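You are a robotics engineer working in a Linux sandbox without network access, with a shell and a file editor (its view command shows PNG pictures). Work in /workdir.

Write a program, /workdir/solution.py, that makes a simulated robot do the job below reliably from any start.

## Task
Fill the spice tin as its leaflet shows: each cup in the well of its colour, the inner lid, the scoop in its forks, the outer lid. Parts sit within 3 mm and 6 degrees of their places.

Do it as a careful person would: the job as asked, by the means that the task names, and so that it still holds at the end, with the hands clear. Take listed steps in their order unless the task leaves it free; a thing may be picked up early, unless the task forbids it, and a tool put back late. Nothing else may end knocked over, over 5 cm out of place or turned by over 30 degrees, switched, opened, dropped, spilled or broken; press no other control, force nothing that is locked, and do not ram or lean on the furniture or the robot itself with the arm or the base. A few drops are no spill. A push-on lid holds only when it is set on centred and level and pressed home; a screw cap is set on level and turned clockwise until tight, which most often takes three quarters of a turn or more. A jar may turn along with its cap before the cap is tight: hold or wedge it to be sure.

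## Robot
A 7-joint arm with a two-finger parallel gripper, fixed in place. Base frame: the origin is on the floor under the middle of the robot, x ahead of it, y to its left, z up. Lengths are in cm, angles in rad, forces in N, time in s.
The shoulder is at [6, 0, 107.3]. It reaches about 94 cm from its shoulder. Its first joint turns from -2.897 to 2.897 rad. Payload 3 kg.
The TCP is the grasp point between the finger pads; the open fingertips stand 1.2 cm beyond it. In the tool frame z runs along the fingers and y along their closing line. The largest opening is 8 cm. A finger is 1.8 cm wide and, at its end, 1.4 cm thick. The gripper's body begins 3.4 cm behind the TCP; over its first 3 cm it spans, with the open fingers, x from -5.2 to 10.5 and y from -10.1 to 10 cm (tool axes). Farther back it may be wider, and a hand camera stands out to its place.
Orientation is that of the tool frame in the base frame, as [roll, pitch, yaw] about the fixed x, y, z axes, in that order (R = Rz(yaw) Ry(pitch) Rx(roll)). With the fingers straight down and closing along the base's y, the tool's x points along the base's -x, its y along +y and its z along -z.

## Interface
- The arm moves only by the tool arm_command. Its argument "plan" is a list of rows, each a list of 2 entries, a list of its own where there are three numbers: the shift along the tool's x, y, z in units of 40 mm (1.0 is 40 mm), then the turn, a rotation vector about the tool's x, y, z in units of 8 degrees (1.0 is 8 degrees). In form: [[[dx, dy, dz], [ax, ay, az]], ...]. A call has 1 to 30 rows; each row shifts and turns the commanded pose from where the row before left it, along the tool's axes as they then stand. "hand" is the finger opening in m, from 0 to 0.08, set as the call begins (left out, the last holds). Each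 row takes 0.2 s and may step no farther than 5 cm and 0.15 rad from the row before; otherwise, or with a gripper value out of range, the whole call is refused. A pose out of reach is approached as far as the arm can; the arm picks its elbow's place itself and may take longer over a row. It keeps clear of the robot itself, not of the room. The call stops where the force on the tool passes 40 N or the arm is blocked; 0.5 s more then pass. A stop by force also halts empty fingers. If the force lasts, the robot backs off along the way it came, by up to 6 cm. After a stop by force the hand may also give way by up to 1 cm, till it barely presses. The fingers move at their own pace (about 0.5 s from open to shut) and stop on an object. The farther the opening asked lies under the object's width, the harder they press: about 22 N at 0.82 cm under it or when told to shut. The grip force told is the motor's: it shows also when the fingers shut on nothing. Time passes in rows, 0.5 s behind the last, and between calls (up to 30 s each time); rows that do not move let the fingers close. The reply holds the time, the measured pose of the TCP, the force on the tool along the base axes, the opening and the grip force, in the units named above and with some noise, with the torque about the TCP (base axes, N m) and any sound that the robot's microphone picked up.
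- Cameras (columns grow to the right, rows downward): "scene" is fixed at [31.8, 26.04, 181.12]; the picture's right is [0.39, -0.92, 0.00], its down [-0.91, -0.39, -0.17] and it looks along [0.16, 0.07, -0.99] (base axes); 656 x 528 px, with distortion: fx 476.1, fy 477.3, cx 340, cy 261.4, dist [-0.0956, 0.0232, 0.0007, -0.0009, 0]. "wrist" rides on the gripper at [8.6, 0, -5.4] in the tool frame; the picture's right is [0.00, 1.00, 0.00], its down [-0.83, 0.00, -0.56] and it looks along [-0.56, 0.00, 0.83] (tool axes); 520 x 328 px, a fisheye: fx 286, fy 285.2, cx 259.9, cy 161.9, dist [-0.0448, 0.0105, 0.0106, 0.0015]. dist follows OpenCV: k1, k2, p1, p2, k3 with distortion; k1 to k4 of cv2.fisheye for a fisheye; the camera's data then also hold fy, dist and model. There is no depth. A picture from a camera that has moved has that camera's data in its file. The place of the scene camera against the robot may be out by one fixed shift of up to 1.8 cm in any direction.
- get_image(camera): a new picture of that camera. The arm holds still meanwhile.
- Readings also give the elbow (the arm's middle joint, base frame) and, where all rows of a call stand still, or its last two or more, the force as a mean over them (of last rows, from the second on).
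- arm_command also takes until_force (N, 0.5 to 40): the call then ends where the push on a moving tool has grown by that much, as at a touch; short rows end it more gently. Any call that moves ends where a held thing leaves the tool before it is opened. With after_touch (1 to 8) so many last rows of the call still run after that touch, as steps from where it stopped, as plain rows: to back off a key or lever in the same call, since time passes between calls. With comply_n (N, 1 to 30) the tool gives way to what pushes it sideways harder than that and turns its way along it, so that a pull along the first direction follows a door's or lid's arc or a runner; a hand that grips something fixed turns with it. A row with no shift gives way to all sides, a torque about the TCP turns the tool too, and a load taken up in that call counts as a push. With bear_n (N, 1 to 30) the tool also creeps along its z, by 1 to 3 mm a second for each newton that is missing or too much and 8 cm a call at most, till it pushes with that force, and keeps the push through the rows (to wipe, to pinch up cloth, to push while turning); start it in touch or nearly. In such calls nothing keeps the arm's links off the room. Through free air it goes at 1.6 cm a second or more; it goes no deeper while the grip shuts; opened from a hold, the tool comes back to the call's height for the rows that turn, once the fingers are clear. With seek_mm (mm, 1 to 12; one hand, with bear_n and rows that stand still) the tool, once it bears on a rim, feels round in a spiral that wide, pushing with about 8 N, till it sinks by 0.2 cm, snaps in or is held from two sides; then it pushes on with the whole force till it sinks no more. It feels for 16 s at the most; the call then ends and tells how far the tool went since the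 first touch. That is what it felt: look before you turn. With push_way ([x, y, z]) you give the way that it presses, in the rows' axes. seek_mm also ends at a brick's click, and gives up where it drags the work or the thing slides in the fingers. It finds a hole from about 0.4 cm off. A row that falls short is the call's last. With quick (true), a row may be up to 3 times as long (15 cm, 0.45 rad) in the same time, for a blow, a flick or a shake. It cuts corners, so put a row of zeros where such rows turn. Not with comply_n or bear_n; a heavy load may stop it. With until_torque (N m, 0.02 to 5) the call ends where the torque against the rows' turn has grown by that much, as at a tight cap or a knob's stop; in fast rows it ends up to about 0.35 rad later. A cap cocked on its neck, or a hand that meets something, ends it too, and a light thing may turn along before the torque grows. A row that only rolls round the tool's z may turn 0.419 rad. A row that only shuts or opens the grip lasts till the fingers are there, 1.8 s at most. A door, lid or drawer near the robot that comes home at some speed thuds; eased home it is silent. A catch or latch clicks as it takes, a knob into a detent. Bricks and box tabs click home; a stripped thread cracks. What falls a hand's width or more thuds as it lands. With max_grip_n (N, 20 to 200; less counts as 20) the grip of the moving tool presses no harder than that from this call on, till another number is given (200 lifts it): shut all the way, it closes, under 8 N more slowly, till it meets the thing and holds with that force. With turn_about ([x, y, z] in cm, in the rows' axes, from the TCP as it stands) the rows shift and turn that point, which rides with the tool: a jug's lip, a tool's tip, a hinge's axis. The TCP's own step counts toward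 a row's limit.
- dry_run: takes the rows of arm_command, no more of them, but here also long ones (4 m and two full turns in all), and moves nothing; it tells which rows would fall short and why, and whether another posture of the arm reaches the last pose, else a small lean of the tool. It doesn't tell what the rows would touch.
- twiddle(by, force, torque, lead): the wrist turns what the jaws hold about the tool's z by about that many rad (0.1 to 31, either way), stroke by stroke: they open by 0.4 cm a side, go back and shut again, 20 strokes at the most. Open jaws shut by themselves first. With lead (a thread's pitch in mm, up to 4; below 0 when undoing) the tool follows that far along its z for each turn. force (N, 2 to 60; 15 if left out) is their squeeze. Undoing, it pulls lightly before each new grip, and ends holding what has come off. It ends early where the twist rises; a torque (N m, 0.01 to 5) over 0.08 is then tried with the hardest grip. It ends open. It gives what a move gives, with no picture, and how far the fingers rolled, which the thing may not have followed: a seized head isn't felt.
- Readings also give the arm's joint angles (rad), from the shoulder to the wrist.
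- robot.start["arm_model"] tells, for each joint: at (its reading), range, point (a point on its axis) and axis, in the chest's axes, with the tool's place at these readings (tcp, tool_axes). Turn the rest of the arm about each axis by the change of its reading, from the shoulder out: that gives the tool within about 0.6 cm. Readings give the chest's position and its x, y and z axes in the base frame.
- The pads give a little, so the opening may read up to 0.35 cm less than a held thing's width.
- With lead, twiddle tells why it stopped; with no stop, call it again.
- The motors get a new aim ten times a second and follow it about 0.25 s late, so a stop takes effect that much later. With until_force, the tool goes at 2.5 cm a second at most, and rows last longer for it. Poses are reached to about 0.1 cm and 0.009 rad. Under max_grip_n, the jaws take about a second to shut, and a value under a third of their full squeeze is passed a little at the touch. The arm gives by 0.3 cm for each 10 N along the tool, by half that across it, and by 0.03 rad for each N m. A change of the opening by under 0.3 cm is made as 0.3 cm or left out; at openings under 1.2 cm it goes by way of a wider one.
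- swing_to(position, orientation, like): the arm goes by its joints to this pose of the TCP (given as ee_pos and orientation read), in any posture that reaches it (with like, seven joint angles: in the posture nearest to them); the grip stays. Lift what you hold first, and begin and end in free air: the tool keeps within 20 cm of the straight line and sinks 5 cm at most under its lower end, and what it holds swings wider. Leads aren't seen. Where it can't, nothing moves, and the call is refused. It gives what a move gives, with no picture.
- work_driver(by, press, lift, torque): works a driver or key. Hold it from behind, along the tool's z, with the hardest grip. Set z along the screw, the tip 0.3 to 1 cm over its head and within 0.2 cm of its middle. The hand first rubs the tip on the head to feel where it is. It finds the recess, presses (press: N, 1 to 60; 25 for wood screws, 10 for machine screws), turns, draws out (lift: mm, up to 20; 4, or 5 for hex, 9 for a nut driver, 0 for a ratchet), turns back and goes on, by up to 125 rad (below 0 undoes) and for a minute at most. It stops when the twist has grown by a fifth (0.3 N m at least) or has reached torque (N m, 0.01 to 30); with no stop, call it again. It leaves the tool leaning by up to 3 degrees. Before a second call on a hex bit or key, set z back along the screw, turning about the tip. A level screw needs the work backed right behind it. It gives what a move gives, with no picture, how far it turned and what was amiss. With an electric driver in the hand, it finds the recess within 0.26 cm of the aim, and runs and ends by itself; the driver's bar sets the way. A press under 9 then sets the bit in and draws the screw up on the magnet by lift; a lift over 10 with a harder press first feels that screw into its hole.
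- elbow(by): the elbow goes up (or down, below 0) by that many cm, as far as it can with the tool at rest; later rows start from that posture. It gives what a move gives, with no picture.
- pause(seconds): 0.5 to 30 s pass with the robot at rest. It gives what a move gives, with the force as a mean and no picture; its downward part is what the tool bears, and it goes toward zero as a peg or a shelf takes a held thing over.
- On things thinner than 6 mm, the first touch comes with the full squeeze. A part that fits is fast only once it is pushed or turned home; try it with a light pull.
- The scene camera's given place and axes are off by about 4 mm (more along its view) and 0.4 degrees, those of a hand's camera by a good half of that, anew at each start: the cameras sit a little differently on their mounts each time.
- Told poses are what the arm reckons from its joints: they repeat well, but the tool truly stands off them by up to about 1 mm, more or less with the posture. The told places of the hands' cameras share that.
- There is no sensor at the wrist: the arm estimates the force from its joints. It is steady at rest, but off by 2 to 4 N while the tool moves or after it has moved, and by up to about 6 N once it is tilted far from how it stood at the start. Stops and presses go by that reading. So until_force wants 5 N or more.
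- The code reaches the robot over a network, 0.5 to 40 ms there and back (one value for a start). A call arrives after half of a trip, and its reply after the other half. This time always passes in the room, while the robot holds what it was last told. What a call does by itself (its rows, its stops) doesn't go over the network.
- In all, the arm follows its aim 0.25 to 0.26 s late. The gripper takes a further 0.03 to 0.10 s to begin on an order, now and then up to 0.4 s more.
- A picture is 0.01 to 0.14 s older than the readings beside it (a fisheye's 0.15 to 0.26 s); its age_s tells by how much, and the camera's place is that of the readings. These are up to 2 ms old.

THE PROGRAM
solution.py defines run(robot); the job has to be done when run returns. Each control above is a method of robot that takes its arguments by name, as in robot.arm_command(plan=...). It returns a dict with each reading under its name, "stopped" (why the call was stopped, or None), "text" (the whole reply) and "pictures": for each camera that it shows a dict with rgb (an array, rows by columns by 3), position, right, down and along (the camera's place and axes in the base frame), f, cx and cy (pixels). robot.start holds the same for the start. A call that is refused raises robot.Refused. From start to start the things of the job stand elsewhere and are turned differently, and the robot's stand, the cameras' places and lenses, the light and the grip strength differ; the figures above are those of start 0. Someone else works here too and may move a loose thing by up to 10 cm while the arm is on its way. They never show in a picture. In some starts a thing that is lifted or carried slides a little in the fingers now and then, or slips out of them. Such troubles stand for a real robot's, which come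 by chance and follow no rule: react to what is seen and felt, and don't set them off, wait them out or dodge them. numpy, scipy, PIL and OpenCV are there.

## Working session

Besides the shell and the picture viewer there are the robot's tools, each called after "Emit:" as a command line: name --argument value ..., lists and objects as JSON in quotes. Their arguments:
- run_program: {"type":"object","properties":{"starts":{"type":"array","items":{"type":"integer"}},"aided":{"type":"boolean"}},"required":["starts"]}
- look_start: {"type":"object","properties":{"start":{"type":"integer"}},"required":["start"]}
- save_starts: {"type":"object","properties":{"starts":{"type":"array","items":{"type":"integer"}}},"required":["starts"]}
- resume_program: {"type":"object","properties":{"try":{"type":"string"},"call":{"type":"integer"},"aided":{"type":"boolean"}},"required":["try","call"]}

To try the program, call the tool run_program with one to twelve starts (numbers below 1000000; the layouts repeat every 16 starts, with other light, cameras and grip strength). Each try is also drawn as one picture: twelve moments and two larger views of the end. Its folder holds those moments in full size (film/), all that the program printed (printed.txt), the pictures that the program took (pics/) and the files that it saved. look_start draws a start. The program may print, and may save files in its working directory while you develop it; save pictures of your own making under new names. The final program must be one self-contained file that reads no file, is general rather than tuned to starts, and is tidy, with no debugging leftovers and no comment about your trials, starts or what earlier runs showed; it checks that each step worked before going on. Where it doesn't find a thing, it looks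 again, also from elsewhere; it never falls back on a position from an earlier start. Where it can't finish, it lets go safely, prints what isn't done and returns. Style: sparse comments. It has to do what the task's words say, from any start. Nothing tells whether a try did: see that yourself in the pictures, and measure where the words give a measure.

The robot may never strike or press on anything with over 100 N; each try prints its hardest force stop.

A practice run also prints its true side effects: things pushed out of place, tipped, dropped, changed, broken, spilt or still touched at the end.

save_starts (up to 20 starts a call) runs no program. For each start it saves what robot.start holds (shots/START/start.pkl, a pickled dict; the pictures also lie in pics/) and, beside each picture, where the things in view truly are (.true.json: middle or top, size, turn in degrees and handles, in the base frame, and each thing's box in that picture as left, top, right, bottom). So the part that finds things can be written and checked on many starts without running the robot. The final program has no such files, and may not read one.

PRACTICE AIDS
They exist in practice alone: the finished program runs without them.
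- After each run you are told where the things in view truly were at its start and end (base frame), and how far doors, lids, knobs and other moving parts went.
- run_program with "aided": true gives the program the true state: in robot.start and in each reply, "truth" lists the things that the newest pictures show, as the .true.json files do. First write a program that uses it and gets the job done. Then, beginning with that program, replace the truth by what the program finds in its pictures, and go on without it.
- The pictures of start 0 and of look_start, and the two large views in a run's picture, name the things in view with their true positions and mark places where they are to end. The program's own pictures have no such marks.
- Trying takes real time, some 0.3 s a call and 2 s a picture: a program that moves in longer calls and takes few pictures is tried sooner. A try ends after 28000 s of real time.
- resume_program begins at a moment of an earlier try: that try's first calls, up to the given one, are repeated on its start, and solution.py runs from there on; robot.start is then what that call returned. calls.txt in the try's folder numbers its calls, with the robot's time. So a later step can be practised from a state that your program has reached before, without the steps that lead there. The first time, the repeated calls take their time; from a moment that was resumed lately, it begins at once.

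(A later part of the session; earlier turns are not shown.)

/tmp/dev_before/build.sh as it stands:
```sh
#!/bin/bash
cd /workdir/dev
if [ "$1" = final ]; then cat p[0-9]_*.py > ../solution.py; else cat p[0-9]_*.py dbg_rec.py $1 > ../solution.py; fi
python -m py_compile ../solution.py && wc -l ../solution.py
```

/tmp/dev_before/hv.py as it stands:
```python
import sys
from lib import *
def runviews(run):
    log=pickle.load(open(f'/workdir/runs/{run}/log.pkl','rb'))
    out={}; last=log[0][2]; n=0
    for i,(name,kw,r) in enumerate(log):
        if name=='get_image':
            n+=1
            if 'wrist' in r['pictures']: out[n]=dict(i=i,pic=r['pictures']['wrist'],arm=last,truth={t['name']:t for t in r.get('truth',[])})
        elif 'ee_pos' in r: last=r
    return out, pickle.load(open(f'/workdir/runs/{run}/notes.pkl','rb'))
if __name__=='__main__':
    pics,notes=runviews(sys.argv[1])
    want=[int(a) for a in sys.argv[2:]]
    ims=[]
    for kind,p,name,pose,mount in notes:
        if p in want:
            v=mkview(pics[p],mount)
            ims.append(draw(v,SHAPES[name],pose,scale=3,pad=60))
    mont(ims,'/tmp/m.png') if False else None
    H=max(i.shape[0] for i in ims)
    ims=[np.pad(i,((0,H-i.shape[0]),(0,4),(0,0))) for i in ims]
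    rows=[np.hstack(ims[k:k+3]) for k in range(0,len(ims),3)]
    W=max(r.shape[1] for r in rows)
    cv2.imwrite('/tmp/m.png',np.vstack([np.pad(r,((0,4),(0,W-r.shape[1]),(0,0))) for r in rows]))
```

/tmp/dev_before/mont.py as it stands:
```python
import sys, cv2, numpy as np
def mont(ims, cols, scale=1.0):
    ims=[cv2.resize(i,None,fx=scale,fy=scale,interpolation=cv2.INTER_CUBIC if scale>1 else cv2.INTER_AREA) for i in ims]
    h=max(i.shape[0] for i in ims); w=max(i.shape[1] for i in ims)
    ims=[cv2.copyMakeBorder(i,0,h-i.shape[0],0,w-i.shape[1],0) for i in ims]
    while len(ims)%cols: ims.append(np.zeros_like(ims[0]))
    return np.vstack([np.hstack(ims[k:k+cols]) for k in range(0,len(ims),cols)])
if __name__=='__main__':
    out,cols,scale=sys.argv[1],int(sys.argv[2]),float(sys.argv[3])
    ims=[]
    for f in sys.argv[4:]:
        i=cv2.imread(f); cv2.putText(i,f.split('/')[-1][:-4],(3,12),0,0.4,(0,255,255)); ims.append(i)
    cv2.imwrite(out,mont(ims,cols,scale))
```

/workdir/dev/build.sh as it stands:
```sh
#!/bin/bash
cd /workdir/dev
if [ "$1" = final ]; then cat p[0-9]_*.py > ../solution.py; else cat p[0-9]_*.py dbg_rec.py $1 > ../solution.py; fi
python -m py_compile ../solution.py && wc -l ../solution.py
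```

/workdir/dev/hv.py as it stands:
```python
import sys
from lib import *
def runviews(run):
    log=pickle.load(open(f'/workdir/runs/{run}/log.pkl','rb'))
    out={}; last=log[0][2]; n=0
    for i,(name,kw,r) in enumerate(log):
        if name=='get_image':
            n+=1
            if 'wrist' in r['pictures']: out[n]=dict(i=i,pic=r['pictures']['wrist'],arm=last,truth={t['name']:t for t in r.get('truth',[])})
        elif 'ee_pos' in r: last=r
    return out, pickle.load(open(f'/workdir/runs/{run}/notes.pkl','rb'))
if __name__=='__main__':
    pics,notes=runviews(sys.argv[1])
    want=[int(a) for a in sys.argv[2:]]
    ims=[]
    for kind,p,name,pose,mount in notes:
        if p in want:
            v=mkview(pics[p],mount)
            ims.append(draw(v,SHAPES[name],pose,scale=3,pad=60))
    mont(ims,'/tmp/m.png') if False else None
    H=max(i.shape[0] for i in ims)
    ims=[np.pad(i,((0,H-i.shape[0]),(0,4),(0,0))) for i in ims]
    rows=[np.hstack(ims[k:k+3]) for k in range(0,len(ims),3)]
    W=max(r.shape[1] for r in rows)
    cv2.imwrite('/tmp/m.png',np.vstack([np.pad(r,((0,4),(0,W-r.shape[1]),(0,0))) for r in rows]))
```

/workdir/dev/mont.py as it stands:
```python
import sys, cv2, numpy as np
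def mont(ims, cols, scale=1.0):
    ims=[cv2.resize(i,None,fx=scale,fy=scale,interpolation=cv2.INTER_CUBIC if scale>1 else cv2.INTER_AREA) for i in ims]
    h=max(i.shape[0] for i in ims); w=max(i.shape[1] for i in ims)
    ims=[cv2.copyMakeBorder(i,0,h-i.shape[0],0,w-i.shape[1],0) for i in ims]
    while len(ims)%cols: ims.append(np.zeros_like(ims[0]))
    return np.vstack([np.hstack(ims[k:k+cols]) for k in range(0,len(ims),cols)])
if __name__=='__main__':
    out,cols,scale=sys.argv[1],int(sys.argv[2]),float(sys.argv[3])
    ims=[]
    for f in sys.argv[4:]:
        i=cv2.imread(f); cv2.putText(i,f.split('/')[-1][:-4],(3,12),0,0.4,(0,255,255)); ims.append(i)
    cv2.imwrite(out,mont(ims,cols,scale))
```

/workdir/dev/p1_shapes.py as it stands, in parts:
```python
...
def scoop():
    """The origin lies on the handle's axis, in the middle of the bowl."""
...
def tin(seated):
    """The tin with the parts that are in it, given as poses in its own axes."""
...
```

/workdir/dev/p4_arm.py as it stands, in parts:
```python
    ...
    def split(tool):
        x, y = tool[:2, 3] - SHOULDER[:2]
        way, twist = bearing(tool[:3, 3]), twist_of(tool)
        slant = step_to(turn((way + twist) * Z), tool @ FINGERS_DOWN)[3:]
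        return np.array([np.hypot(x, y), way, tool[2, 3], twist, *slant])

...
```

Emit:
run_program --starts '[200,201,202,203,204,205,206,207,208,209,210,211]'

```text
start 200: the program ran to its end; ended at 762 s after 397 calls; force stops 0; side effects: none; picture: runs/045_start200/film.png
truly, at the start (base frame, cm): round spice tin middle [47.5, 29.8, 76.4], turned 103.0 degrees; turmeric cup middle [53.7, 9.5, 76.6], turned 78.0 degrees; chilli cup middle [18.1, 53.9, 76.6], turned -40.0 degrees; cardamom cup middle [68.4, -5.1, 76.6], turned -139.0 degrees; salt cup middle [11.6, 48.7, 76.4], turned -72.0 degrees; cumin cup middle [62.2, 5.7, 76.6], turned -45.0 degrees; mustard seed cup middle [27.0, 38.5, 76.6], turned -134.0 degrees; rose petal cup middle [67.4, 10.8, 76.6], turned -45.0 degrees; inner lid middle [37.1, 61.3, 76.0], turned -59.0 degrees; wooden spice scoop middle [28.9, 50.2, 75.9], turned -47.0 degrees; outer lid middle [80.4, 18.5, 77.7], turned -50.0 degrees; spice board middle [31.7, 53.1, 74.7], turned -47.0 degrees; spice board middle [71.1, 14.5, 74.4], turned -45.0 degrees
truly, at the end (base frame, cm): round spice tin middle [47.7, 29.7, 76.4], turned 103.0 degrees; inner lid middle [47.8, 29.7, 79.4], turned 103.0 degrees; wooden spice scoop middle [52.3, 30.8, 79.8], turned 104.0 degrees; outer lid middle [47.8, 29.8, 80.5], turned -22.0 degrees; spice board middle [71.1, 14.5, 74.4], turned -45.0 degrees; spice board middle [31.7, 53.1, 74.7], turned -47.0 degrees; spice tin leaflet middle [71.6, 60.8, 87.3], turned -50.0 degrees
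Another try at the salt cup: a move was stopped (stopped in row 9: the held thing left the tool; the commanded pose is now the measured one).
Another try at the cardamom cup: a move was stopped (stopped in row 5: the held thing left the tool; the commanded pose is now the measured one).
Another try at the scoop: a move was stopped (stopped in row 18: the held thing left the tool; the commanded pose is now the measured one).

start 201: the program ran to its end; ended at 821 s after 422 calls; force stops 0; side effects: none; picture: runs/045_start201/film.png
truly, at the start (base frame, cm): round spice tin middle [52.0, 31.4, 76.4], turned -136.0 degrees; turmeric cup middle [65.8, 20.9, 76.6], turned 163.0 degrees; chilli cup middle [24.1, 44.7, 76.3], turned 21.0 degrees; cardamom cup middle [77.1, 5.4, 76.6], turned 148.0 degrees; salt cup middle [24.7, 57.0, 76.6], turned 35.0 degrees; cumin cup middle [72.9, 35.8, 76.3], turned -47.0 degrees; mustard seed cup middle [30.2, 37.2, 76.2], turned 3.0 degrees; rose petal cup middle [68.2, 12.2, 76.6], turned -126.0 degrees; inner lid middle [42.7, 62.4, 76.0], turned -48.0 degrees; wooden spice scoop middle [34.3, 54.5, 75.9], turned -48.0 degrees; outer lid middle [88.0, 23.4, 77.6], turned 123.0 degrees; spice board middle [37.1, 57.4, 74.7], turned -48.0 degrees; tiffin lid middle [16.4, 65.6, 75.4], turned 135.0 degrees
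truly, at the end (base frame, cm): round spice tin middle [52.0, 31.3, 76.4], turned -137.0 degrees; inner lid middle [51.9, 31.4, 79.5], turned -138.0 degrees; wooden spice scoop middle [48.8, 34.9, 79.9], turned -138.0 degrees; outer lid middle [52.0, 31.3, 80.5], turned 128.0 degrees; spice board middle [74.6, 18.0, 74.4], turned -45.0 degrees; spice board middle [37.1, 57.4, 74.7], turned -48.0 degrees
Another try at the mustard seed cup: a move was stopped (stopped in row 6: the held thing left the tool; the commanded pose is now the measured one).
Something has shifted under the outer lid, so it comes off again.

start 202: the program ran to its end; ended at 814 s after 411 calls; force stops 0; side effects: none; picture: runs/045_start202/film.png
truly, at the start (base frame, cm): round spice tin middle [48.4, 45.5, 76.4], turned -41.0 degrees; turmeric cup middle [59.7, 37.0, 76.3], turned -127.0 degrees; chilli cup middle [14.6, 52.3, 76.3], turned -74.0 degrees; cardamom cup middle [70.2, 23.5, 76.6], turned -32.0 degrees; salt cup middle [22.0, 49.0, 76.6], turned 55.0 degrees; cumin cup middle [47.5, 19.0, 76.3], turned -96.0 degrees; mustard seed cup middle [32.4, 49.1, 76.2], turned -159.0 degrees; rose petal cup middle [54.7, 31.7, 76.3], turned 31.0 degrees; inner lid middle [33.2, 70.0, 76.0], turned -45.0 degrees; wooden spice scoop middle [25.3, 61.7, 75.9], turned -45.0 degrees; outer lid middle [81.4, 31.6, 77.6], turned 46.0 degrees; spice board middle [27.9, 64.7, 74.7], turned -45.0 degrees
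truly, at the end (base frame, cm): round spice tin middle [48.6, 45.6, 76.4], turned -45.0 degrees; inner lid middle [48.7, 45.6, 79.4], turned -45.0 degrees; wooden spice scoop middle [45.4, 42.3, 79.8], turned -46.0 degrees; outer lid middle [48.6, 45.6, 80.5], turned 69.0 degrees; spice board middle [67.5, 25.1, 74.4], turned -45.0 degrees; spice tin leaflet middle [68.1, 71.6, 87.3], turned -53.0 degrees; spice board middle [27.9, 64.7, 74.7], turned -45.0 degrees
Something has shifted under the outer lid, so it comes off again.

start 203: the program ran to its end; ended at 716 s after 372 calls; force stops 0; side effects: none; picture: runs/045_start203/film.png
truly, at the start (base frame, cm): round spice tin middle [42.4, 35.7, 76.4], turned -57.0 degrees; turmeric cup middle [38.3, 13.9, 76.2], turned -131.0 degrees; chilli cup middle [14.4, 48.5, 76.6], turned 123.0 degrees; cardamom cup middle [59.8, 2.8, 76.6], turned 12.0 degrees; salt cup middle [7.7, 53.8, 76.6], turned 107.0 degrees; cumin cup middle [47.7, 15.1, 76.6], turned 28.0 degrees; mustard seed cup middle [18.2, 36.9, 76.5], turned 15.0 degrees; rose petal cup middle [56.8, 14.4, 76.6], turned -45.0 degrees; inner lid middle [26.4, 66.7, 76.0], turned -53.0 degrees; wooden spice scoop middle [21.8, 53.3, 75.9], turned -48.0 degrees; outer lid middle [65.7, 23.3, 77.7], turned -45.0 degrees; spice board middle [60.5, 18.0, 74.4], turned -45.0 degrees
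truly, at the end (base frame, cm): inner lid middle [42.5, 35.7, 79.4], turned -56.0 degrees; wooden spice scoop middle [38.6, 33.1, 79.8], turned -56.0 degrees; outer lid middle [42.5, 35.7, 80.5], turned -12.0 degrees; spice board middle [60.5, 18.0, 74.4], turned -45.0 degrees; spice board middle [24.5, 56.2, 74.7], turned -48.0 degrees; spice tin leaflet middle [66.2, 62.2, 87.3], turned -46.0 degrees
Another try at the salt cup: a move was stopped (stopped in row 5: the held thing left the tool; the commanded pose is now the measured one).
Another try at the scoop: a move was stopped (stopped in row 6: the held thing left the tool; the commanded pose is now the measured one).

start 204: the program ran to its end; ended at 653 s after 337 calls; force stops 0; side effects: none; picture: runs/045_start204/film.png
truly, at the start (base frame, cm): round spice tin middle [67.9, 42.4, 76.4], turned -163.0 degrees; turmeric cup middle [66.4, 17.0, 76.6], turned -48.0 degrees; chilli cup middle [32.0, 59.4, 76.6], turned 30.0 degrees; cardamom cup middle [78.8, -1.6, 76.6], turned -82.0 degrees; salt cup middle [38.0, 35.4, 76.2], turned -136.0 degrees; cumin cup middle [71.9, 12.6, 76.6], turned -4.0 degrees; mustard seed cup middle [33.7, 48.6, 76.6], turned -10.0 degrees; rose petal cup middle [82.7, 9.6, 76.6], turned -67.0 degrees; inner lid middle [48.9, 67.0, 76.0], turned -45.0 degrees; wooden spice scoop middle [39.4, 54.6, 75.9], turned -45.0 degrees; outer lid middle [88.0, 23.3, 77.7], turned -45.0 degrees; spice board middle [42.1, 57.6, 74.7], turned -45.0 degrees; tiffin lid middle [23.5, 65.6, 75.4], turned 135.0 degrees
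truly, at the end (base frame, cm): round spice tin middle [68.0, 42.5, 76.4], turned -163.0 degrees; inner lid middle [68.1, 42.5, 79.4], turned -163.0 degrees; wooden spice scoop middle [66.8, 47.0, 79.8], turned -164.0 degrees; outer lid middle [68.1, 42.5, 80.5], turned -29.0 degrees; spice tin leaflet middle [88.1, 60.4, 87.3], turned -45.0 degrees; spice board middle [82.8, 18.1, 74.4], turned -45.0 degrees; spice board middle [42.1, 57.6, 74.7], turned -45.0 degrees
Another try at the salt cup: the salt cup has moved.

start 205: the program ran to its end; ended at 665 s after 340 calls; force stops 0; side effects: none; picture: runs/045_start205/film.png
truly, at the start (base frame, cm): round spice tin middle [52.1, 31.3, 76.4], turned 130.0 degrees; turmeric cup middle [73.1, 12.3, 76.6], turned -178.0 degrees; chilli cup middle [31.9, 46.7, 76.6], turned -109.0 degrees; cardamom cup middle [74.7, 1.5, 76.6], turned -41.0 degrees; salt cup middle [17.5, 48.8, 76.2], turned -21.0 degrees; cumin cup middle [68.8, 6.6, 76.6], turned -41.0 degrees; mustard seed cup middle [56.6, 53.2, 76.4], turned -41.0 degrees; rose petal cup middle [84.0, 12.6, 76.6], turned 54.0 degrees; inner lid middle [44.9, 63.6, 76.0], turned 50.0 degrees; wooden spice scoop middle [35.9, 51.1, 75.9], turned -45.0 degrees; outer lid middle [78.6, 27.8, 77.7], turned 136.0 degrees; red tiffin tin middle [9.0, 65.8, 76.3], turned -45.0 degrees; tiffin lid middle [19.9, 62.1, 75.4], turned 135.0 degrees
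truly, at the end (base frame, cm): round spice tin middle [52.1, 31.3, 76.4], turned 130.0 degrees; inner lid middle [52.1, 31.3, 79.4], turned 129.0 degrees; wooden spice scoop middle [55.8, 34.2, 79.8], turned 130.0 degrees; outer lid middle [52.2, 31.3, 80.5], turned 160.0 degrees; spice board middle [38.5, 54.1, 74.7], turned -45.0 degrees; spice board middle [77.0, 16.1, 74.4], turned -41.0 degrees
Another try at the turmeric cup: the turmeric cup has moved.

start 206: the program ran to its end; ended at 1493 s after 626 calls; force stops 0; side effects: dabba mustard on the floor; picture: runs/045_start206/film.png
truly, at the start (base frame, cm): round spice tin middle [52.1, 41.8, 76.4], turned -137.0 degrees; turmeric cup middle [52.3, 19.1, 76.6], turned 14.0 degrees; chilli cup middle [22.9, 49.9, 76.6], turned -44.0 degrees; cardamom cup middle [63.9, 4.1, 76.3], turned -168.0 degrees; salt cup middle [16.5, 58.3, 76.6], turned 146.0 degrees; cumin cup middle [62.1, 23.8, 76.6], turned -118.0 degrees; mustard seed cup middle [25.5, 41.5, 76.6], turned 103.0 degrees; rose petal cup middle [58.7, 11.8, 76.6], turned -40.0 degrees; inner lid middle [36.8, 64.3, 76.0], turned -44.0 degrees; wooden spice scoop middle [29.0, 55.9, 75.9], turned -44.0 degrees; outer lid middle [76.5, 28.0, 77.7], turned -47.0 degrees; spice board middle [31.6, 58.9, 74.7], turned -44.0 degrees
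truly, at the end (base frame, cm): round spice tin middle [52.1, 41.8, 76.4], turned -137.0 degrees; turmeric cup middle [52.1, 41.8, 76.2], turned 38.0 degrees; chilli cup middle [47.9, 37.9, 76.2], turned -77.0 degrees; cardamom cup middle [53.4, 36.1, 76.2], turned -104.0 degrees; salt cup middle [57.7, 40.0, 76.2], turned 42.0 degrees; cumin cup middle [56.4, 45.8, 76.2], turned -90.0 degrees; rose petal cup middle [46.6, 43.5, 76.2], turned -79.0 degrees; inner lid middle [36.8, 64.3, 76.0], turned -44.0 degrees; wooden spice scoop middle [29.0, 55.9, 75.9], turned -44.0 degrees; outer lid middle [76.5, 28.0, 77.7], turned -47.0 degrees; spice board middle [31.6, 58.9, 74.7], turned -44.0 degrees; spice tin leaflet middle [69.5, 67.3, 87.3], turned -45.0 degrees; spice board middle [71.1, 22.9, 74.4], turned -47.0 degrees
Another try at the mustard seed cup: a move was stopped (stopped in row 6: the held thing left the tool; the commanded pose is now the measured one).
Stopped: the mustard seed cup was not found. Not done: mustard seed cup, inner lid, scoop, outer lid.

start 207: the program ran to its end; ended at 722 s after 364 calls; force stops 0; side effects: none; picture: runs/045_start207/film.png
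truly, at the start (base frame, cm): round spice tin middle [50.6, 20.4, 76.4], turned 11.0 degrees; turmeric cup middle [52.1, -4.0, 76.6], turned -112.0 degrees; chilli cup middle [40.4, 44.4, 76.6], turned 104.0 degrees; cardamom cup middle [33.7, -1.2, 76.6], turned 74.0 degrees; salt cup middle [32.8, 55.4, 76.3], turned -31.0 degrees; cumin cup middle [31.8, -11.3, 76.2], turned 106.0 degrees; mustard seed cup middle [33.1, 37.2, 76.3], turned -68.0 degrees; rose petal cup middle [44.7, -15.7, 76.6], turned -113.0 degrees; inner lid middle [58.9, 45.6, 76.0], turned -90.0 degrees; wooden spice scoop middle [47.4, 45.3, 75.9], turned -90.0 degrees; outer lid middle [65.9, -13.6, 77.7], turned -1.0 degrees; spice board middle [51.4, 45.6, 74.7], turned -90.0 degrees
truly, at the end (base frame, cm): round spice tin middle [50.6, 20.3, 76.4], turned 11.0 degrees; inner lid middle [50.6, 20.3, 79.4], turned 11.0 degrees; wooden spice scoop middle [51.5, 15.7, 79.8], turned 11.0 degrees; outer lid middle [50.6, 20.4, 80.5], turned 35.0 degrees; spice board middle [51.4, 45.6, 74.7], turned -90.0 degrees; spice board middle [50.5, -10.0, 74.4], turned -90.0 degrees; spice tin leaflet middle [86.0, 21.5, 87.3], turned -85.0 degrees
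Another try at the chilli cup: the chilli cup has moved.

start 208: the program ran to its end; ended at 637 s after 324 calls; force stops 0; side effects: none; picture: runs/045_start208/film.png
truly, at the start (base frame, cm): round spice tin middle [53.0, 28.9, 76.4], turned 51.0 degrees; turmeric cup middle [55.9, 7.4, 76.6], turned 87.0 degrees; chilli cup middle [43.2, 41.5, 76.6], turned -26.0 degrees; cardamom cup middle [71.1, -7.4, 76.6], turned -116.0 degrees; salt cup middle [24.8, 52.4, 76.6], turned -107.0 degrees; cumin cup middle [59.6, 0.2, 76.3], turned 156.0 degrees; mustard seed cup middle [27.9, 42.5, 76.6], turned -57.0 degrees; rose petal cup middle [70.9, 7.3, 76.6], turned -45.0 degrees; inner lid middle [42.9, 67.6, 75.9], turned 25.0 degrees; wooden spice scoop middle [34.3, 49.5, 75.9], turned -44.0 degrees; outer lid middle [79.8, 16.2, 77.7], turned -45.0 degrees; red tiffin tin middle [5.4, 62.3, 76.3], turned -45.0 degrees; tiffin lid middle [16.4, 58.5, 75.4], turned 135.0 degrees; blue napkin middle [25.7, 74.4, 76.6], its own corners [[24.4, 75.5, 74.0], [33.2, 79.3, 74.5], [24.9, 81.5, 74.1], [17.8, 73.8, 74.7]], 14% lying open; spice board middle [36.9, 52.6, 74.7], turned -44.0 degrees
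truly, at the end (base frame, cm): round spice tin middle [53.1, 28.9, 76.4], turned 51.0 degrees; inner lid middle [53.1, 28.9, 79.4], turned 50.0 degrees; wooden spice scoop middle [56.8, 26.0, 79.8], turned 50.0 degrees; outer lid middle [53.2, 29.0, 80.5], turned -26.0 degrees; spice board middle [74.6, 11.0, 74.4], turned -45.0 degrees; spice board middle [36.9, 52.6, 74.7], turned -44.0 degrees; spice tin leaflet middle [80.5, 54.4, 87.3], turned -39.0 degrees

start 209: the program ran to its end; ended at 635 s after 321 calls; force stops 0; side effects: none; picture: runs/045_start209/film.png
truly, at the start (base frame, cm): round spice tin middle [59.7, 49.6, 76.4], turned -45.0 degrees; turmeric cup middle [54.4, 24.7, 76.3], turned 99.0 degrees; chilli cup middle [22.6, 50.7, 76.4], turned 37.0 degrees; cardamom cup middle [65.4, 14.2, 76.6], turned 106.0 degrees; salt cup middle [20.5, 59.7, 76.6], turned -33.0 degrees; cumin cup middle [74.8, 45.1, 76.3], turned -20.0 degrees; mustard seed cup middle [38.8, 50.0, 76.6], turned -154.0 degrees; rose petal cup middle [70.9, 21.4, 76.6], turned -45.0 degrees; inner lid middle [47.3, 65.7, 76.0], turned 138.0 degrees; wooden spice scoop middle [33.8, 59.1, 75.9], turned -46.0 degrees; outer lid middle [79.8, 30.3, 77.7], turned -45.0 degrees; spice board middle [74.6, 25.1, 74.4], turned -45.0 degrees
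truly, at the end (base frame, cm): round spice tin middle [59.8, 49.6, 76.4], turned -45.0 degrees; inner lid middle [59.7, 49.7, 79.4], turned -45.0 degrees; wooden spice scoop middle [56.4, 46.4, 79.8], turned -45.0 degrees; outer lid middle [59.8, 49.7, 80.5], turned -16.0 degrees; spice tin leaflet middle [76.8, 74.0, 87.3], turned -41.0 degrees; spice board middle [74.6, 25.1, 74.4], turned -45.0 degrees; spice board middle [36.5, 62.1, 74.7], turned -46.0 degrees

start 210: the program ran to its end; ended at 652 s after 329 calls; force stops 0; side effects: none; picture: runs/045_start210/film.png
truly, at the start (base frame, cm): round spice tin middle [47.0, 35.3, 76.4], turned 98.0 degrees; turmeric cup middle [55.9, 18.7, 76.6], turned 128.0 degrees; chilli cup middle [20.9, 63.1, 76.6], turned 156.0 degrees; cardamom cup middle [68.0, 2.5, 76.6], turned -154.0 degrees; salt cup middle [13.9, 53.0, 76.3], turned -32.0 degrees; cumin cup middle [62.2, 12.7, 76.6], turned -45.0 degrees; mustard seed cup middle [33.1, 43.6, 76.4], turned 134.0 degrees; rose petal cup middle [67.4, 17.9, 76.6], turned -45.0 degrees; inner lid middle [35.5, 71.8, 76.0], turned 138.0 degrees; wooden spice scoop middle [28.8, 58.1, 75.9], turned -45.0 degrees; outer lid middle [76.3, 26.8, 77.7], turned -45.0 degrees; spice board middle [71.1, 21.6, 74.4], turned -45.0 degrees
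truly, at the end (base frame, cm): round spice tin middle [47.0, 35.3, 76.4], turned 98.0 degrees; inner lid middle [47.1, 35.2, 79.4], turned 99.0 degrees; wooden spice scoop middle [51.7, 35.9, 79.8], turned 99.0 degrees; outer lid middle [47.1, 35.3, 80.5], turned -22.0 degrees; spice board middle [71.1, 21.6, 74.4], turned -45.0 degrees; spice board middle [31.5, 61.2, 74.7], turned -45.0 degrees; spice tin leaflet middle [77.9, 61.4, 87.3], turned -32.0 degrees

start 211: the program ran to its end; ended at 636 s after 331 calls; force stops 0; side effects: none; picture: runs/045_start211/film.png
truly, at the start (base frame, cm): round spice tin middle [43.6, 48.7, 76.4], turned -134.0 degrees; turmeric cup middle [54.3, 31.4, 76.6], turned -127.0 degrees; chilli cup middle [15.0, 55.8, 76.6], turned -66.0 degrees; cardamom cup middle [55.9, 39.9, 76.3], turned 12.0 degrees; salt cup middle [19.3, 48.1, 76.6], turned -147.0 degrees; cumin cup middle [56.9, 12.0, 76.6], turned -83.0 degrees; mustard seed cup middle [27.3, 54.6, 76.6], turned -168.0 degrees; rose petal cup middle [47.8, 27.6, 76.6], turned 172.0 degrees; inner lid middle [30.3, 80.3, 76.0], turned 137.0 degrees; wooden spice scoop middle [22.0, 63.2, 75.9], turned -43.0 degrees; outer lid middle [72.9, 34.2, 77.7], turned -127.0 degrees; spice board middle [24.6, 66.3, 74.7], turned -43.0 degrees
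truly, at the end (base frame, cm): round spice tin middle [43.6, 48.5, 76.4], turned -134.0 degrees; inner lid middle [43.6, 48.6, 79.4], turned -133.0 degrees; wooden spice scoop middle [40.1, 51.8, 79.8], turned -133.0 degrees; outer lid middle [43.6, 48.6, 80.5], turned -110.0 degrees; spice board middle [64.0, 28.6, 74.4], turned -45.0 degrees; spice board middle [24.6, 66.3, 74.7], turned -43.0 degrees; spice tin leaflet middle [66.5, 73.8, 87.3], turned -43.0 degrees
Another try at the turmeric cup: a move was stopped (stopped in row 15: the held thing left the tool; the commanded pose is now the measured one).
```

```bash
cd /workdir/dev && cat > endcheck.py <<'E'
import numpy as np,sys
def chk(n,tin,inner,scoop,outer):
    R=lambda a:np.array([[np.cos(np.radians(a)),-np.sin(np.radians(a))],[np.sin(np.radians(a)),np.cos(np.radians(a))]])
    t,i,s,o=[np.array(x[:2]) for x in (tin,inner,scoop,outer)]
    print(n,f"inner {np.linalg.norm(i-t):.2f} z{inner[2]} {inner[3]-tin[3]:+.0f}deg | scoop vs lid {np.linalg.norm(s-i-R(inner[3])@[0,-4.7]):.2f} vs tin {np.linalg.norm(s-t-R(tin[3])@[0,-4.7]):.2f} z{scoop[2]} {scoop[3]-tin[3]:+.0f}deg | outer {np.linalg.norm(o-t):.2f} z{outer[2]}")
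for l in sys.stdin:
    v=[float(x) for x in l.split()]
    if v: chk(int(v[0]),v[1:5],v[5:9],v[9:13],v[13:16])
E
python endcheck.py <<'E'
200 47.7 29.7 76.4 103 47.8 29.7 79.4 103 52.3 30.8 79.8 104 47.8 29.8 80.5
201 52.0 31.3 76.4 -137 51.9 31.4 79.5 -138 48.8 34.9 79.9 -138 52.0 31.3 80.5
202 48.6 45.6 76.4 -45 48.7 45.6 79.4 -45 45.4 42.3 79.8 -46 48.6 45.6 80.5
203 42.4 35.7 76.4 -57 42.5 35.7 79.4 -56 38.6 33.1 79.8 -56 42.5 35.7 80.5
204 68.0 42.5 76.4 -163 68.1 42.5 79.4 -163 66.8 47.0 79.8 -164 68.1 42.5 80.5
205 52.1 31.3 76.4 130 52.1 31.3 79.4 129 55.8 34.2 79.8 130 52.2 31.3 80.5
207 50.6 20.3 76.4 11 50.6 20.3 79.4 11 51.5 15.7 79.8 11 50.6 20.4 80.5
208 53.1 28.9 76.4 51 53.1 28.9 79.4 50 56.8 26.0 79.8 50 53.2 29.0 80.5
209 59.8 49.6 76.4 -45 59.7 49.7 79.4 -45 56.4 46.4 79.8 -45 59.8 49.7 80.5
210 47.0 35.3 76.4 98 47.1 35.2 79.4 99 51.7 35.9 79.8 99 47.1 35.3 80.5
211 43.6 48.5 76.4 -134 43.6 48.6 79.4 -133 40.1 51.8 79.8 -133 43.6 48.6 80.5
E
ls ../runs/045_start202/pics | tail -3; grep -n "hand" ../runs/045_start202/calls.txt | tail -40 | cut -c1-150; head -5 ../runs/045_start202/calls.txt
```

```text
200 inner 0.10 z79.4 +0deg | scoop vs lid 0.09 vs tin 0.05 z79.8 +1deg | outer 0.14 z80.5
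201 inner 0.14 z79.5 -1deg | scoop vs lid 0.05 vs tin 0.16 z79.9 -1deg | outer 0.00 z80.5
202 inner 0.10 z79.4 +0deg | scoop vs lid 0.03 vs tin 0.13 z79.8 -1deg | outer 0.00 z80.5
203 inner 0.10 z79.4 +1deg | scoop vs lid 0.03 vs tin 0.15 z79.8 +1deg | outer 0.10 z80.5
204 inner 0.10 z79.4 +0deg | scoop vs lid 0.07 vs tin 0.17 z79.8 -1deg | outer 0.10 z80.5
205 inner 0.00 z79.4 -1deg | scoop vs lid 0.07 vs tin 0.16 z79.8 +0deg | outer 0.10 z80.5
207 inner 0.00 z79.4 +0deg | scoop vs lid 0.01 vs tin 0.01 z79.8 +0deg | outer 0.10 z80.5
208 inner 0.00 z79.4 -1deg | scoop vs lid 0.16 vs tin 0.07 z79.8 -1deg | outer 0.14 z80.5
209 inner 0.14 z79.4 +0deg | scoop vs lid 0.03 vs tin 0.15 z79.8 +0deg | outer 0.10 z80.5
210 inner 0.14 z79.4 +1deg | scoop vs lid 0.05 vs tin 0.07 z79.8 +1deg | outer 0.10 z80.5
211 inner 0.10 z79.4 +1deg | scoop vs lid 0.06 vs tin 0.12 z79.8 +1deg | outer 0.10 z80.5
452_wrist.png
454_wrist.json
454_wrist.png
1 1.1 s arm_command
2 6.0 s arm_command
3 6.1 s get_image
4 9.0 s arm_command
5 9.0 s get_image
```

View /workdir/runs/045_start202/film.png

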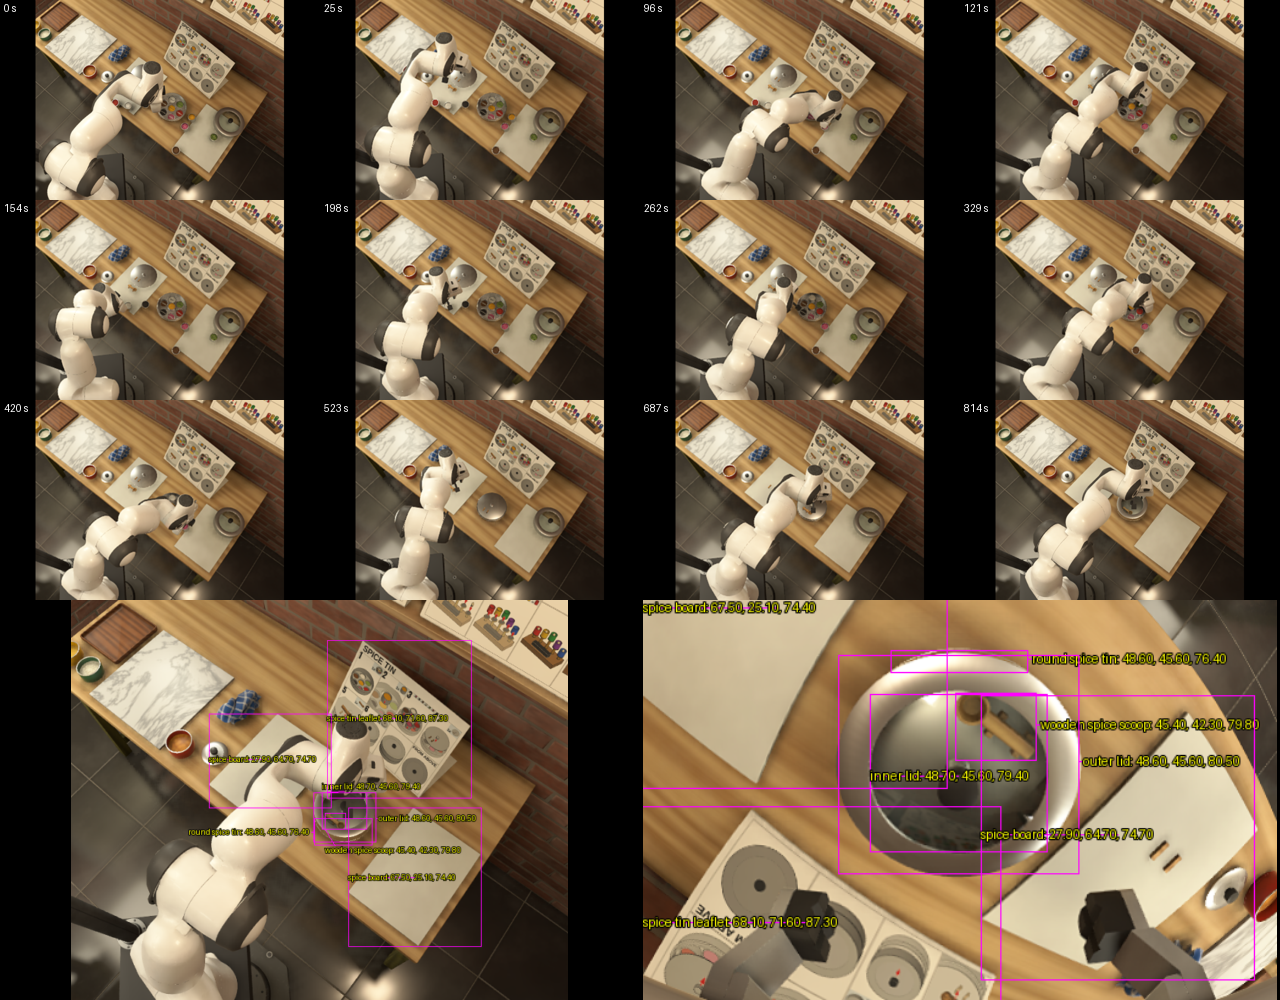

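```bash
cd /workdir/dev && cp ../solution.py bak/ctx8/final_045.py && ./build.sh
```

```text
1410 ../solution.py
```

Emit:
run_program --starts '[201,202,206]' --aided true

```text
start 201: the program ran to its end; ended at 638 s after 320 calls; force stops 0; side effects: none; picture: runs/046_start201/film.png
truly, at the start (base frame, cm): round spice tin middle [52.0, 31.4, 76.4], turned -136.0 degrees; turmeric cup middle [65.8, 20.9, 76.6], turned 163.0 degrees; chilli cup middle [24.1, 44.7, 76.3], turned 21.0 degrees; cardamom cup middle [77.1, 5.4, 76.6], turned 148.0 degrees; salt cup middle [24.7, 57.0, 76.6], turned 35.0 degrees; cumin cup middle [72.9, 35.8, 76.3], turned -47.0 degrees; mustard seed cup middle [30.2, 37.2, 76.2], turned 3.0 degrees; rose petal cup middle [68.2, 12.2, 76.6], turned -126.0 degrees; inner lid middle [42.7, 62.4, 76.0], turned -48.0 degrees; wooden spice scoop middle [34.3, 54.5, 75.9], turned -48.0 degrees; outer lid middle [88.0, 23.4, 77.6], turned 123.0 degrees; spice board middle [37.1, 57.4, 74.7], turned -48.0 degrees; tiffin lid middle [16.4, 65.6, 75.4], turned 135.0 degrees
truly, at the end (base frame, cm): inner lid middle [52.0, 31.4, 79.4], turned -136.0 degrees; wooden spice scoop middle [48.9, 34.9, 79.9], turned -136.0 degrees; outer lid middle [52.0, 31.4, 80.5], turned 136.0 degrees; spice board middle [74.6, 18.0, 74.4], turned -45.0 degrees; spice board middle [37.1, 57.4, 74.7], turned -48.0 degrees
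cpu 90.5 pics 92 calls 321

start 202: the program ran to its end; ended at 680 s after 337 calls; force stops 0; side effects: none; picture: runs/046_start202/film.png
truly, at the start (base frame, cm): round spice tin middle [48.4, 45.5, 76.4], turned -41.0 degrees; turmeric cup middle [59.7, 37.0, 76.3], turned -127.0 degrees; chilli cup middle [14.6, 52.3, 76.3], turned -74.0 degrees; cardamom cup middle [70.2, 23.5, 76.6], turned -32.0 degrees; salt cup middle [22.0, 49.0, 76.6], turned 55.0 degrees; cumin cup middle [47.5, 19.0, 76.3], turned -96.0 degrees; mustard seed cup middle [32.4, 49.1, 76.2], turned -159.0 degrees; rose petal cup middle [54.7, 31.7, 76.3], turned 31.0 degrees; inner lid middle [33.2, 70.0, 76.0], turned -45.0 degrees; wooden spice scoop middle [25.3, 61.7, 75.9], turned -45.0 degrees; outer lid middle [81.4, 31.6, 77.6], turned 46.0 degrees; spice board middle [27.9, 64.7, 74.7], turned -45.0 degrees
truly, at the end (base frame, cm): round spice tin middle [48.5, 45.5, 76.4], turned -41.0 degrees; inner lid middle [48.6, 45.6, 79.4], turned -41.0 degrees; wooden spice scoop middle [45.4, 42.1, 79.8], turned -41.0 degrees; outer lid middle [48.5, 45.6, 80.5], turned 79.0 degrees; spice board middle [67.5, 25.1, 74.4], turned -45.0 degrees; spice tin leaflet middle [68.1, 71.6, 87.3], turned -53.0 degrees; spice board middle [27.9, 64.7, 74.7], turned -45.0 degrees
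Another try at the turmeric cup: the turmeric cup has moved.
cpu 94.8 pics 97 calls 338

start 206: the program ran to its end; ended at 642 s after 331 calls; force stops 0; side effects: none; picture: runs/046_start206/film.png
truly, at the start (base frame, cm): round spice tin middle [52.1, 41.8, 76.4], turned -137.0 degrees; turmeric cup middle [52.3, 19.1, 76.6], turned 14.0 degrees; chilli cup middle [22.9, 49.9, 76.6], turned -44.0 degrees; cardamom cup middle [63.9, 4.1, 76.3], turned -168.0 degrees; salt cup middle [16.5, 58.3, 76.6], turned 146.0 degrees; cumin cup middle [62.1, 23.8, 76.6], turned -118.0 degrees; mustard seed cup middle [25.5, 41.5, 76.6], turned 103.0 degrees; rose petal cup middle [58.7, 11.8, 76.6], turned -40.0 degrees; inner lid middle [36.8, 64.3, 76.0], turned -44.0 degrees; wooden spice scoop middle [29.0, 55.9, 75.9], turned -44.0 degrees; outer lid middle [76.5, 28.0, 77.7], turned -47.0 degrees; spice board middle [31.6, 58.9, 74.7], turned -44.0 degrees
truly, at the end (base frame, cm): round spice tin middle [52.2, 41.8, 76.4], turned -137.0 degrees; inner lid middle [52.2, 41.8, 79.4], turned -136.0 degrees; wooden spice scoop middle [49.0, 45.2, 79.8], turned -137.0 degrees; outer lid middle [52.2, 41.8, 80.5], turned -18.0 degrees; spice board middle [71.1, 22.9, 74.4], turned -47.0 degrees; spice tin leaflet middle [69.5, 67.3, 87.3], turned -45.0 degrees; spice board middle [31.6, 58.9, 74.7], turned -44.0 degrees
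cpu 88.9 pics 94 calls 332
```

```bash
cd /workdir/dev && cat pv.py; ls ../runs/045_start202/pics/*wrist.png | xargs -n1 basename | cut -d_ -f1 | tr '\n' ' '; echo; grep get_image ../runs/045_start202/calls.txt | awk '{printf "%s@%s ",$1,$2}'; echo; ls ../runs/045_start201/pics/*wrist.png | xargs -n1 basename | cut -d_ -f1 | tr '\n' ' '; echo; grep get_image ../runs/045_start201/calls.txt | awk '{printf "%s@%s ",$1,$2}'
```

```text
import sys
from hv import *
# usage: pv.py run scale x0 y0 x1 y1 pics...
pics,notes=runviews(sys.argv[1]); sc=float(sys.argv[2]); x0,y0,x1,y1=map(int,sys.argv[3:7]); ims=[]
for a in sys.argv[7:]:
    p=int(a.rstrip('o')); s=pics[p]
    im=cv2.resize(np.clip(s['pic']['rgb'][...,::-1]*1.25,0,255).astype(np.uint8),None,fx=sc,fy=sc,interpolation=cv2.INTER_CUBIC)
    if a.endswith('o'):
        for kind,q,name,pose,mount in notes:
            if q==p or (kind=='inspect' and q==p+1):
                v=mkview(s,mount); sh=tin(name) if kind=='tin' else tin({}) if name=='tin' else SHAPES[name]
                P,_=v.outline(sh,pose)
                for u in (v.project(P)+0.5)*sc-0.5: cv2.circle(im,tuple(np.round(u*16).astype(int)),16,(255,255,0) if kind=='tin' else (0,255,255),-1,cv2.LINE_AA,4)
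    im=im[int(y0*sc):int(y1*sc),int(x0*sc):int(x1*sc)].copy(); cv2.putText(im,a,(3,14),0,0.5,(0,255,0)); ims.append(im)
cv2.imwrite('/tmp/m.png',mont(ims,max(1,min(len(ims),1600//ims[0].shape[1]))))
000 004 006 009 011 014 016 019 021 024 026 029 033 035 040 046 050 053 064 067 069 072 077 085 089 091 101 103 105 108 112 118 121 124 134 136 139 141 145 151 154 157 165 168 170 172 177 182 185 188 196 198 201 203 207 212 216 218 229 231 233 235 240 245 248 250 259 261 263 266 270 275 276 279 284 292 294 296 299 303 308 311 313 322 324 326 328 333 338 341 343 353 355 357 359 363 369 372 380 382 384 387 391 396 397 400 404 413 415 417 419 421 423 428 435 438 440 452 454 
3@6.1 5@9.0 7@11.9 9@14.9 11@17.8 13@21.6 15@25.3 17@29.0 19@58.3 21@63.0 23@67.8 26@77.2 28@81.2 32@92.2 37@98.3 40@105.8 42@108.5 51@123.8 53@127.8 55@133.5 57@137.4 61@146.4 68@155.1 71@164.4 73@167.2 81@184.6 83@188.5 85@193.8 87@197.8 91@205.9 96@211.9 99@219.4 101@222.2 110@238.4 112@242.4 114@247.5 116@251.4 120@260.3 125@266.4 128@274.9 130@277.7 138@290.6 140@294.5 142@300.9 144@304.9 148@312.5 153@318.6 156@325.9 158@328.6 166@341.6 168@345.6 170@351.7 172@355.7 176@362.9 181@369.0 184@377.1 186@379.9 196@397.1 198@401.0 200@407.0 202@410.9 206@422.8 211@428.9 214@437.6 216@440.4 224@455.7 226@459.6 228@465.2 230@469.1 234@476.7 239@482.8 240@483.2 243@489.5 247@495.7 255@509.7 257@513.7 259@519.5 261@523.5 265@530.8 270@536.9 273@543.8 275@547.4 283@564.3 285@568.2 287@576.8 289@580.7 293@587.3 298@593.4 301@602.8 303@605.3 312@622.5 314@626.4 316@632.2 318@636.1 322@643.8 327@649.9 330@658.4 338@673.4 340@677.4 342@683.4 344@687.3 348@697.1 353@703.2 354@703.8 357@709.5 361@716.3 369@730.0 371@733.9 373@740.2 375@744.1 377@753.4 379@757.4 383@764.0 390@772.8 393@782.2 395@784.7 406@804.2 408@808.1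 
000 004 006 009 011 014 016 019 021 024 026 029 033 035 040 046 050 053 063 065 068 070 075 081 085 087 099 101 104 106 111 116 120 122 131 133 136 138 142 149 156 158 162 168 171 173 182 184 187 189 193 199 202 204 215 217 220 222 226 231 235 237 248 250 252 254 258 264 267 269 280 282 284 286 291 296 297 300 304 313 315 317 319 324 329 332 334 343 345 347 349 353 358 362 364 375 377 380 382 386 391 394 405 407 409 411 413 415 430 432 434 436 441 446 449 451 463 465 
3@5.7 5@8.6 7@11.6 9@14.6 11@17.5 13@21.2 15@25.0 17@28.7 19@60.5 21@65.2 23@70.0 26@79.7 28@83.6 32@92.1 37@98.3 40@104.2 42@107.0 50@121.1 52@125.1 54@130.4 56@134.4 60@143.2 65@149.3 68@157.0 70@159.9 80@177.1 82@181.0 84@186.9 86@190.9 90@199.4 95@205.5 98@214.6 100@217.3 108@230.4 110@234.4 112@239.8 114@243.7 118@252.3 124@259.8 130@268.7 132@272.7 136@280.4 141@286.6 144@293.2 146@296.0 154@312.5 156@316.4 158@323.0 160@327.0 164@334.7 169@340.8 172@348.7 174@351.6 184@370.9 186@374.9 188@380.0 190@383.9 194@392.7 199@398.8 202@404.9 204@407.7 214@424.6 216@428.6 218@434.9 220@438.8 224@446.9 229@453.1 232@460.8 234@463.6 244@479.5 246@483.5 248@488.7 250@492.6 254@499.2 259@505.4 260@505.7 263@512.5 267@518.7 275@531.6 277@535.6 279@542.0 281@545.9 285@553.4 290@559.5 293@566.8 295@570.4 303@583.9 305@587.8 307@596.6 309@600.6 313@607.0 318@613.1 321@622.5 323@625.0 334@644.2 336@648.2 338@654.3 340@658.3 344@666.2 349@672.3 352@681.3 362@699.1 364@703.0 366@709.0 368@713.0 370@719.5 372@723.4 386@749.8 388@753.7 390@762.5 392@766.5 396@773.4 401@779.5 404@789.1 406@791.6 417@811.0 419@814.9 
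```

```bash
cd /workdir/dev && cat > pp.py <<'E'
import sys,cv2,numpy as np
from mont import mont
ims=[]
for a in sys.argv[2:]:
    im=cv2.imread(f'/workdir/runs/{sys.argv[1]}/pics/{int(a):03d}_wrist.png'); im=np.clip(im*1.2,0,255).astype(np.uint8); cv2.putText(im,a,(3,14),0,0.5,(0,255,0)); ims.append(im)
cv2.imwrite('/tmp/m.png',mont(ims,3))
E
python pp.py 045_start202 353 355 363 369 372 380 382 413 415 && cp /tmp/m.png /tmp/m202.png && python pp.py 045_start201 375 377 386 391 394 405 407 430 432 && cp /tmp/m.png /tmp/m201.png; sed -n 322,338p ../runs/045_start202/calls.txt
```

```text
322 643.8 s get_image
323 645.1 s arm_command
324 647.2 s arm_command
325 648.6 s arm_command
326 649.9 s arm_command
327 649.9 s get_image
328 652.5 s arm_command
329 658.4 s arm_command
330 658.4 s get_image
331 660.7 s arm_command
332 664.8 s arm_command
333 666.2 s arm_command
334 668.1 s arm_command
335 669.8 s arm_command
336 671.1 s arm_command
337 673.4 s arm_command
338 673.4 s get_image
```

View /tmp/m202.png

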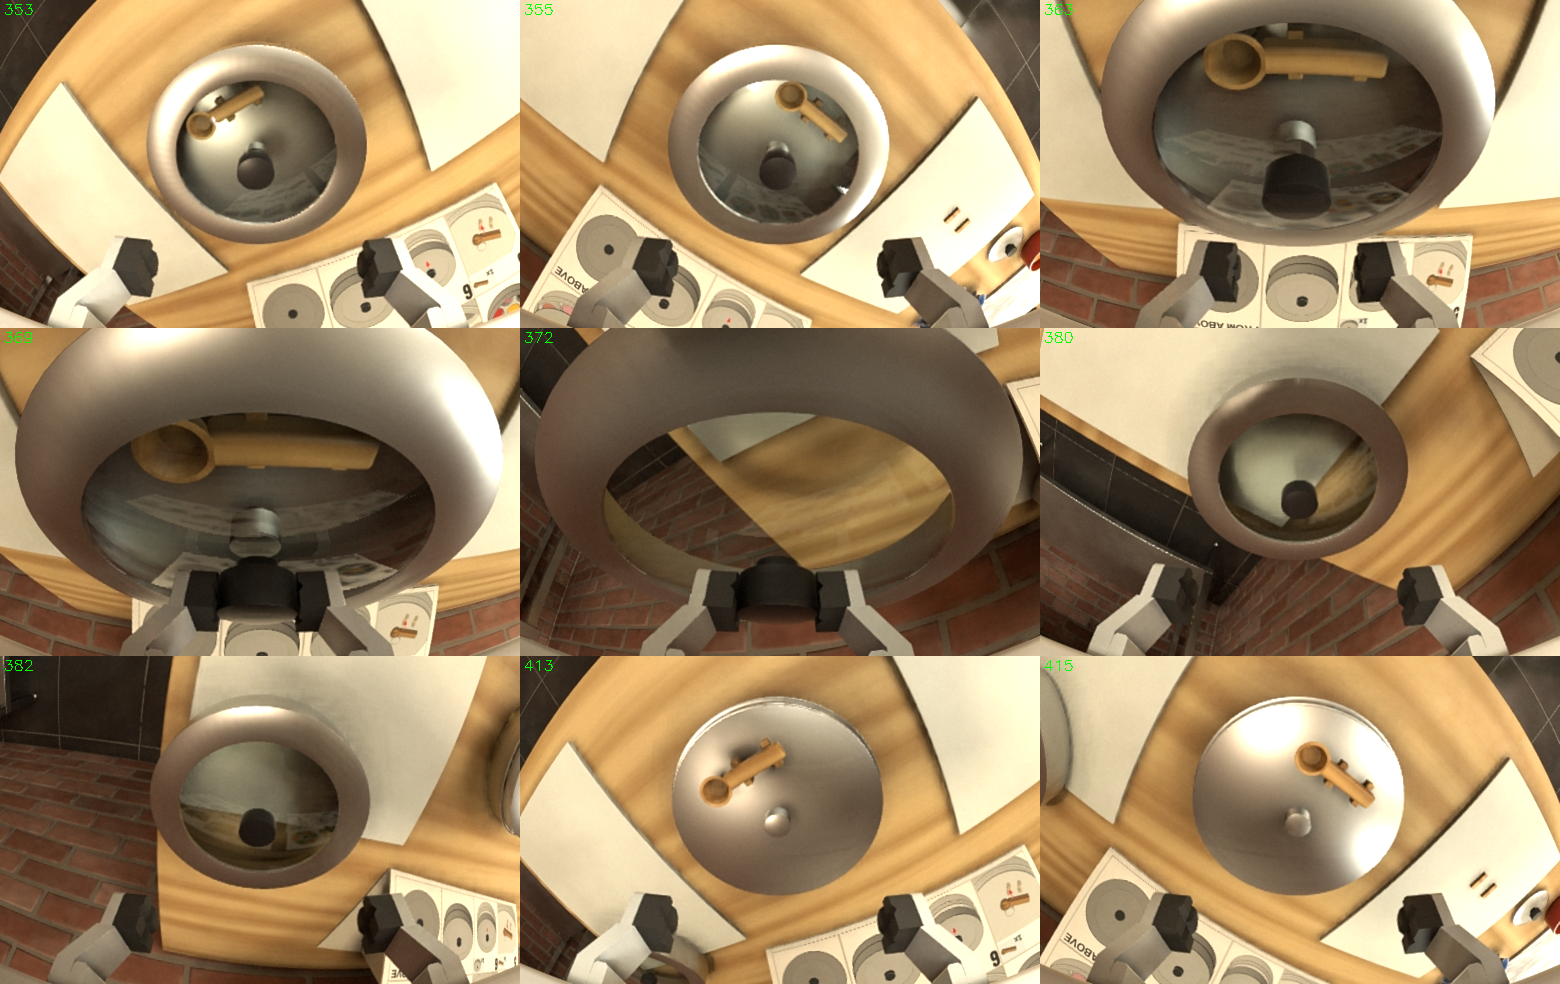

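```bash
cd /workdir/dev && python pp.py 045_start202 322 324 338 341 343 353 384 387 413 && cp /tmp/m.png /tmp/m202.png; sed -n 298,312p ../runs/045_start202/calls.txt;  sed -n 318,334p ../runs/045_start201/calls.txt
```

```text
298 593.4 s get_image
299 596.9 s arm_command
300 602.8 s arm_command
301 602.8 s get_image
302 605.3 s arm_command
303 605.3 s get_image
304 607.0 s arm_command
305 611.2 s arm_command
306 613.7 s arm_command
307 614.8 s arm_command
308 616.7 s arm_command
309 618.2 s arm_command
310 619.5 s arm_command
311 622.5 s arm_command
312 622.5 s get_image
318 613.1 s get_image
319 616.6 s arm_command
320 622.5 s arm_command
321 622.5 s get_image
322 625.0 s arm_command
323 625.0 s get_image
324 626.6 s arm_command
325 627.9 s arm_command
326 629.3 s arm_command
327 633.1 s arm_command
328 635.6 s arm_command
329 636.7 s arm_command
330 638.6 s arm_command
331 640.2 s arm_command
332 641.5 s arm_command
333 644.2 s arm_command
334 644.2 s get_image
```

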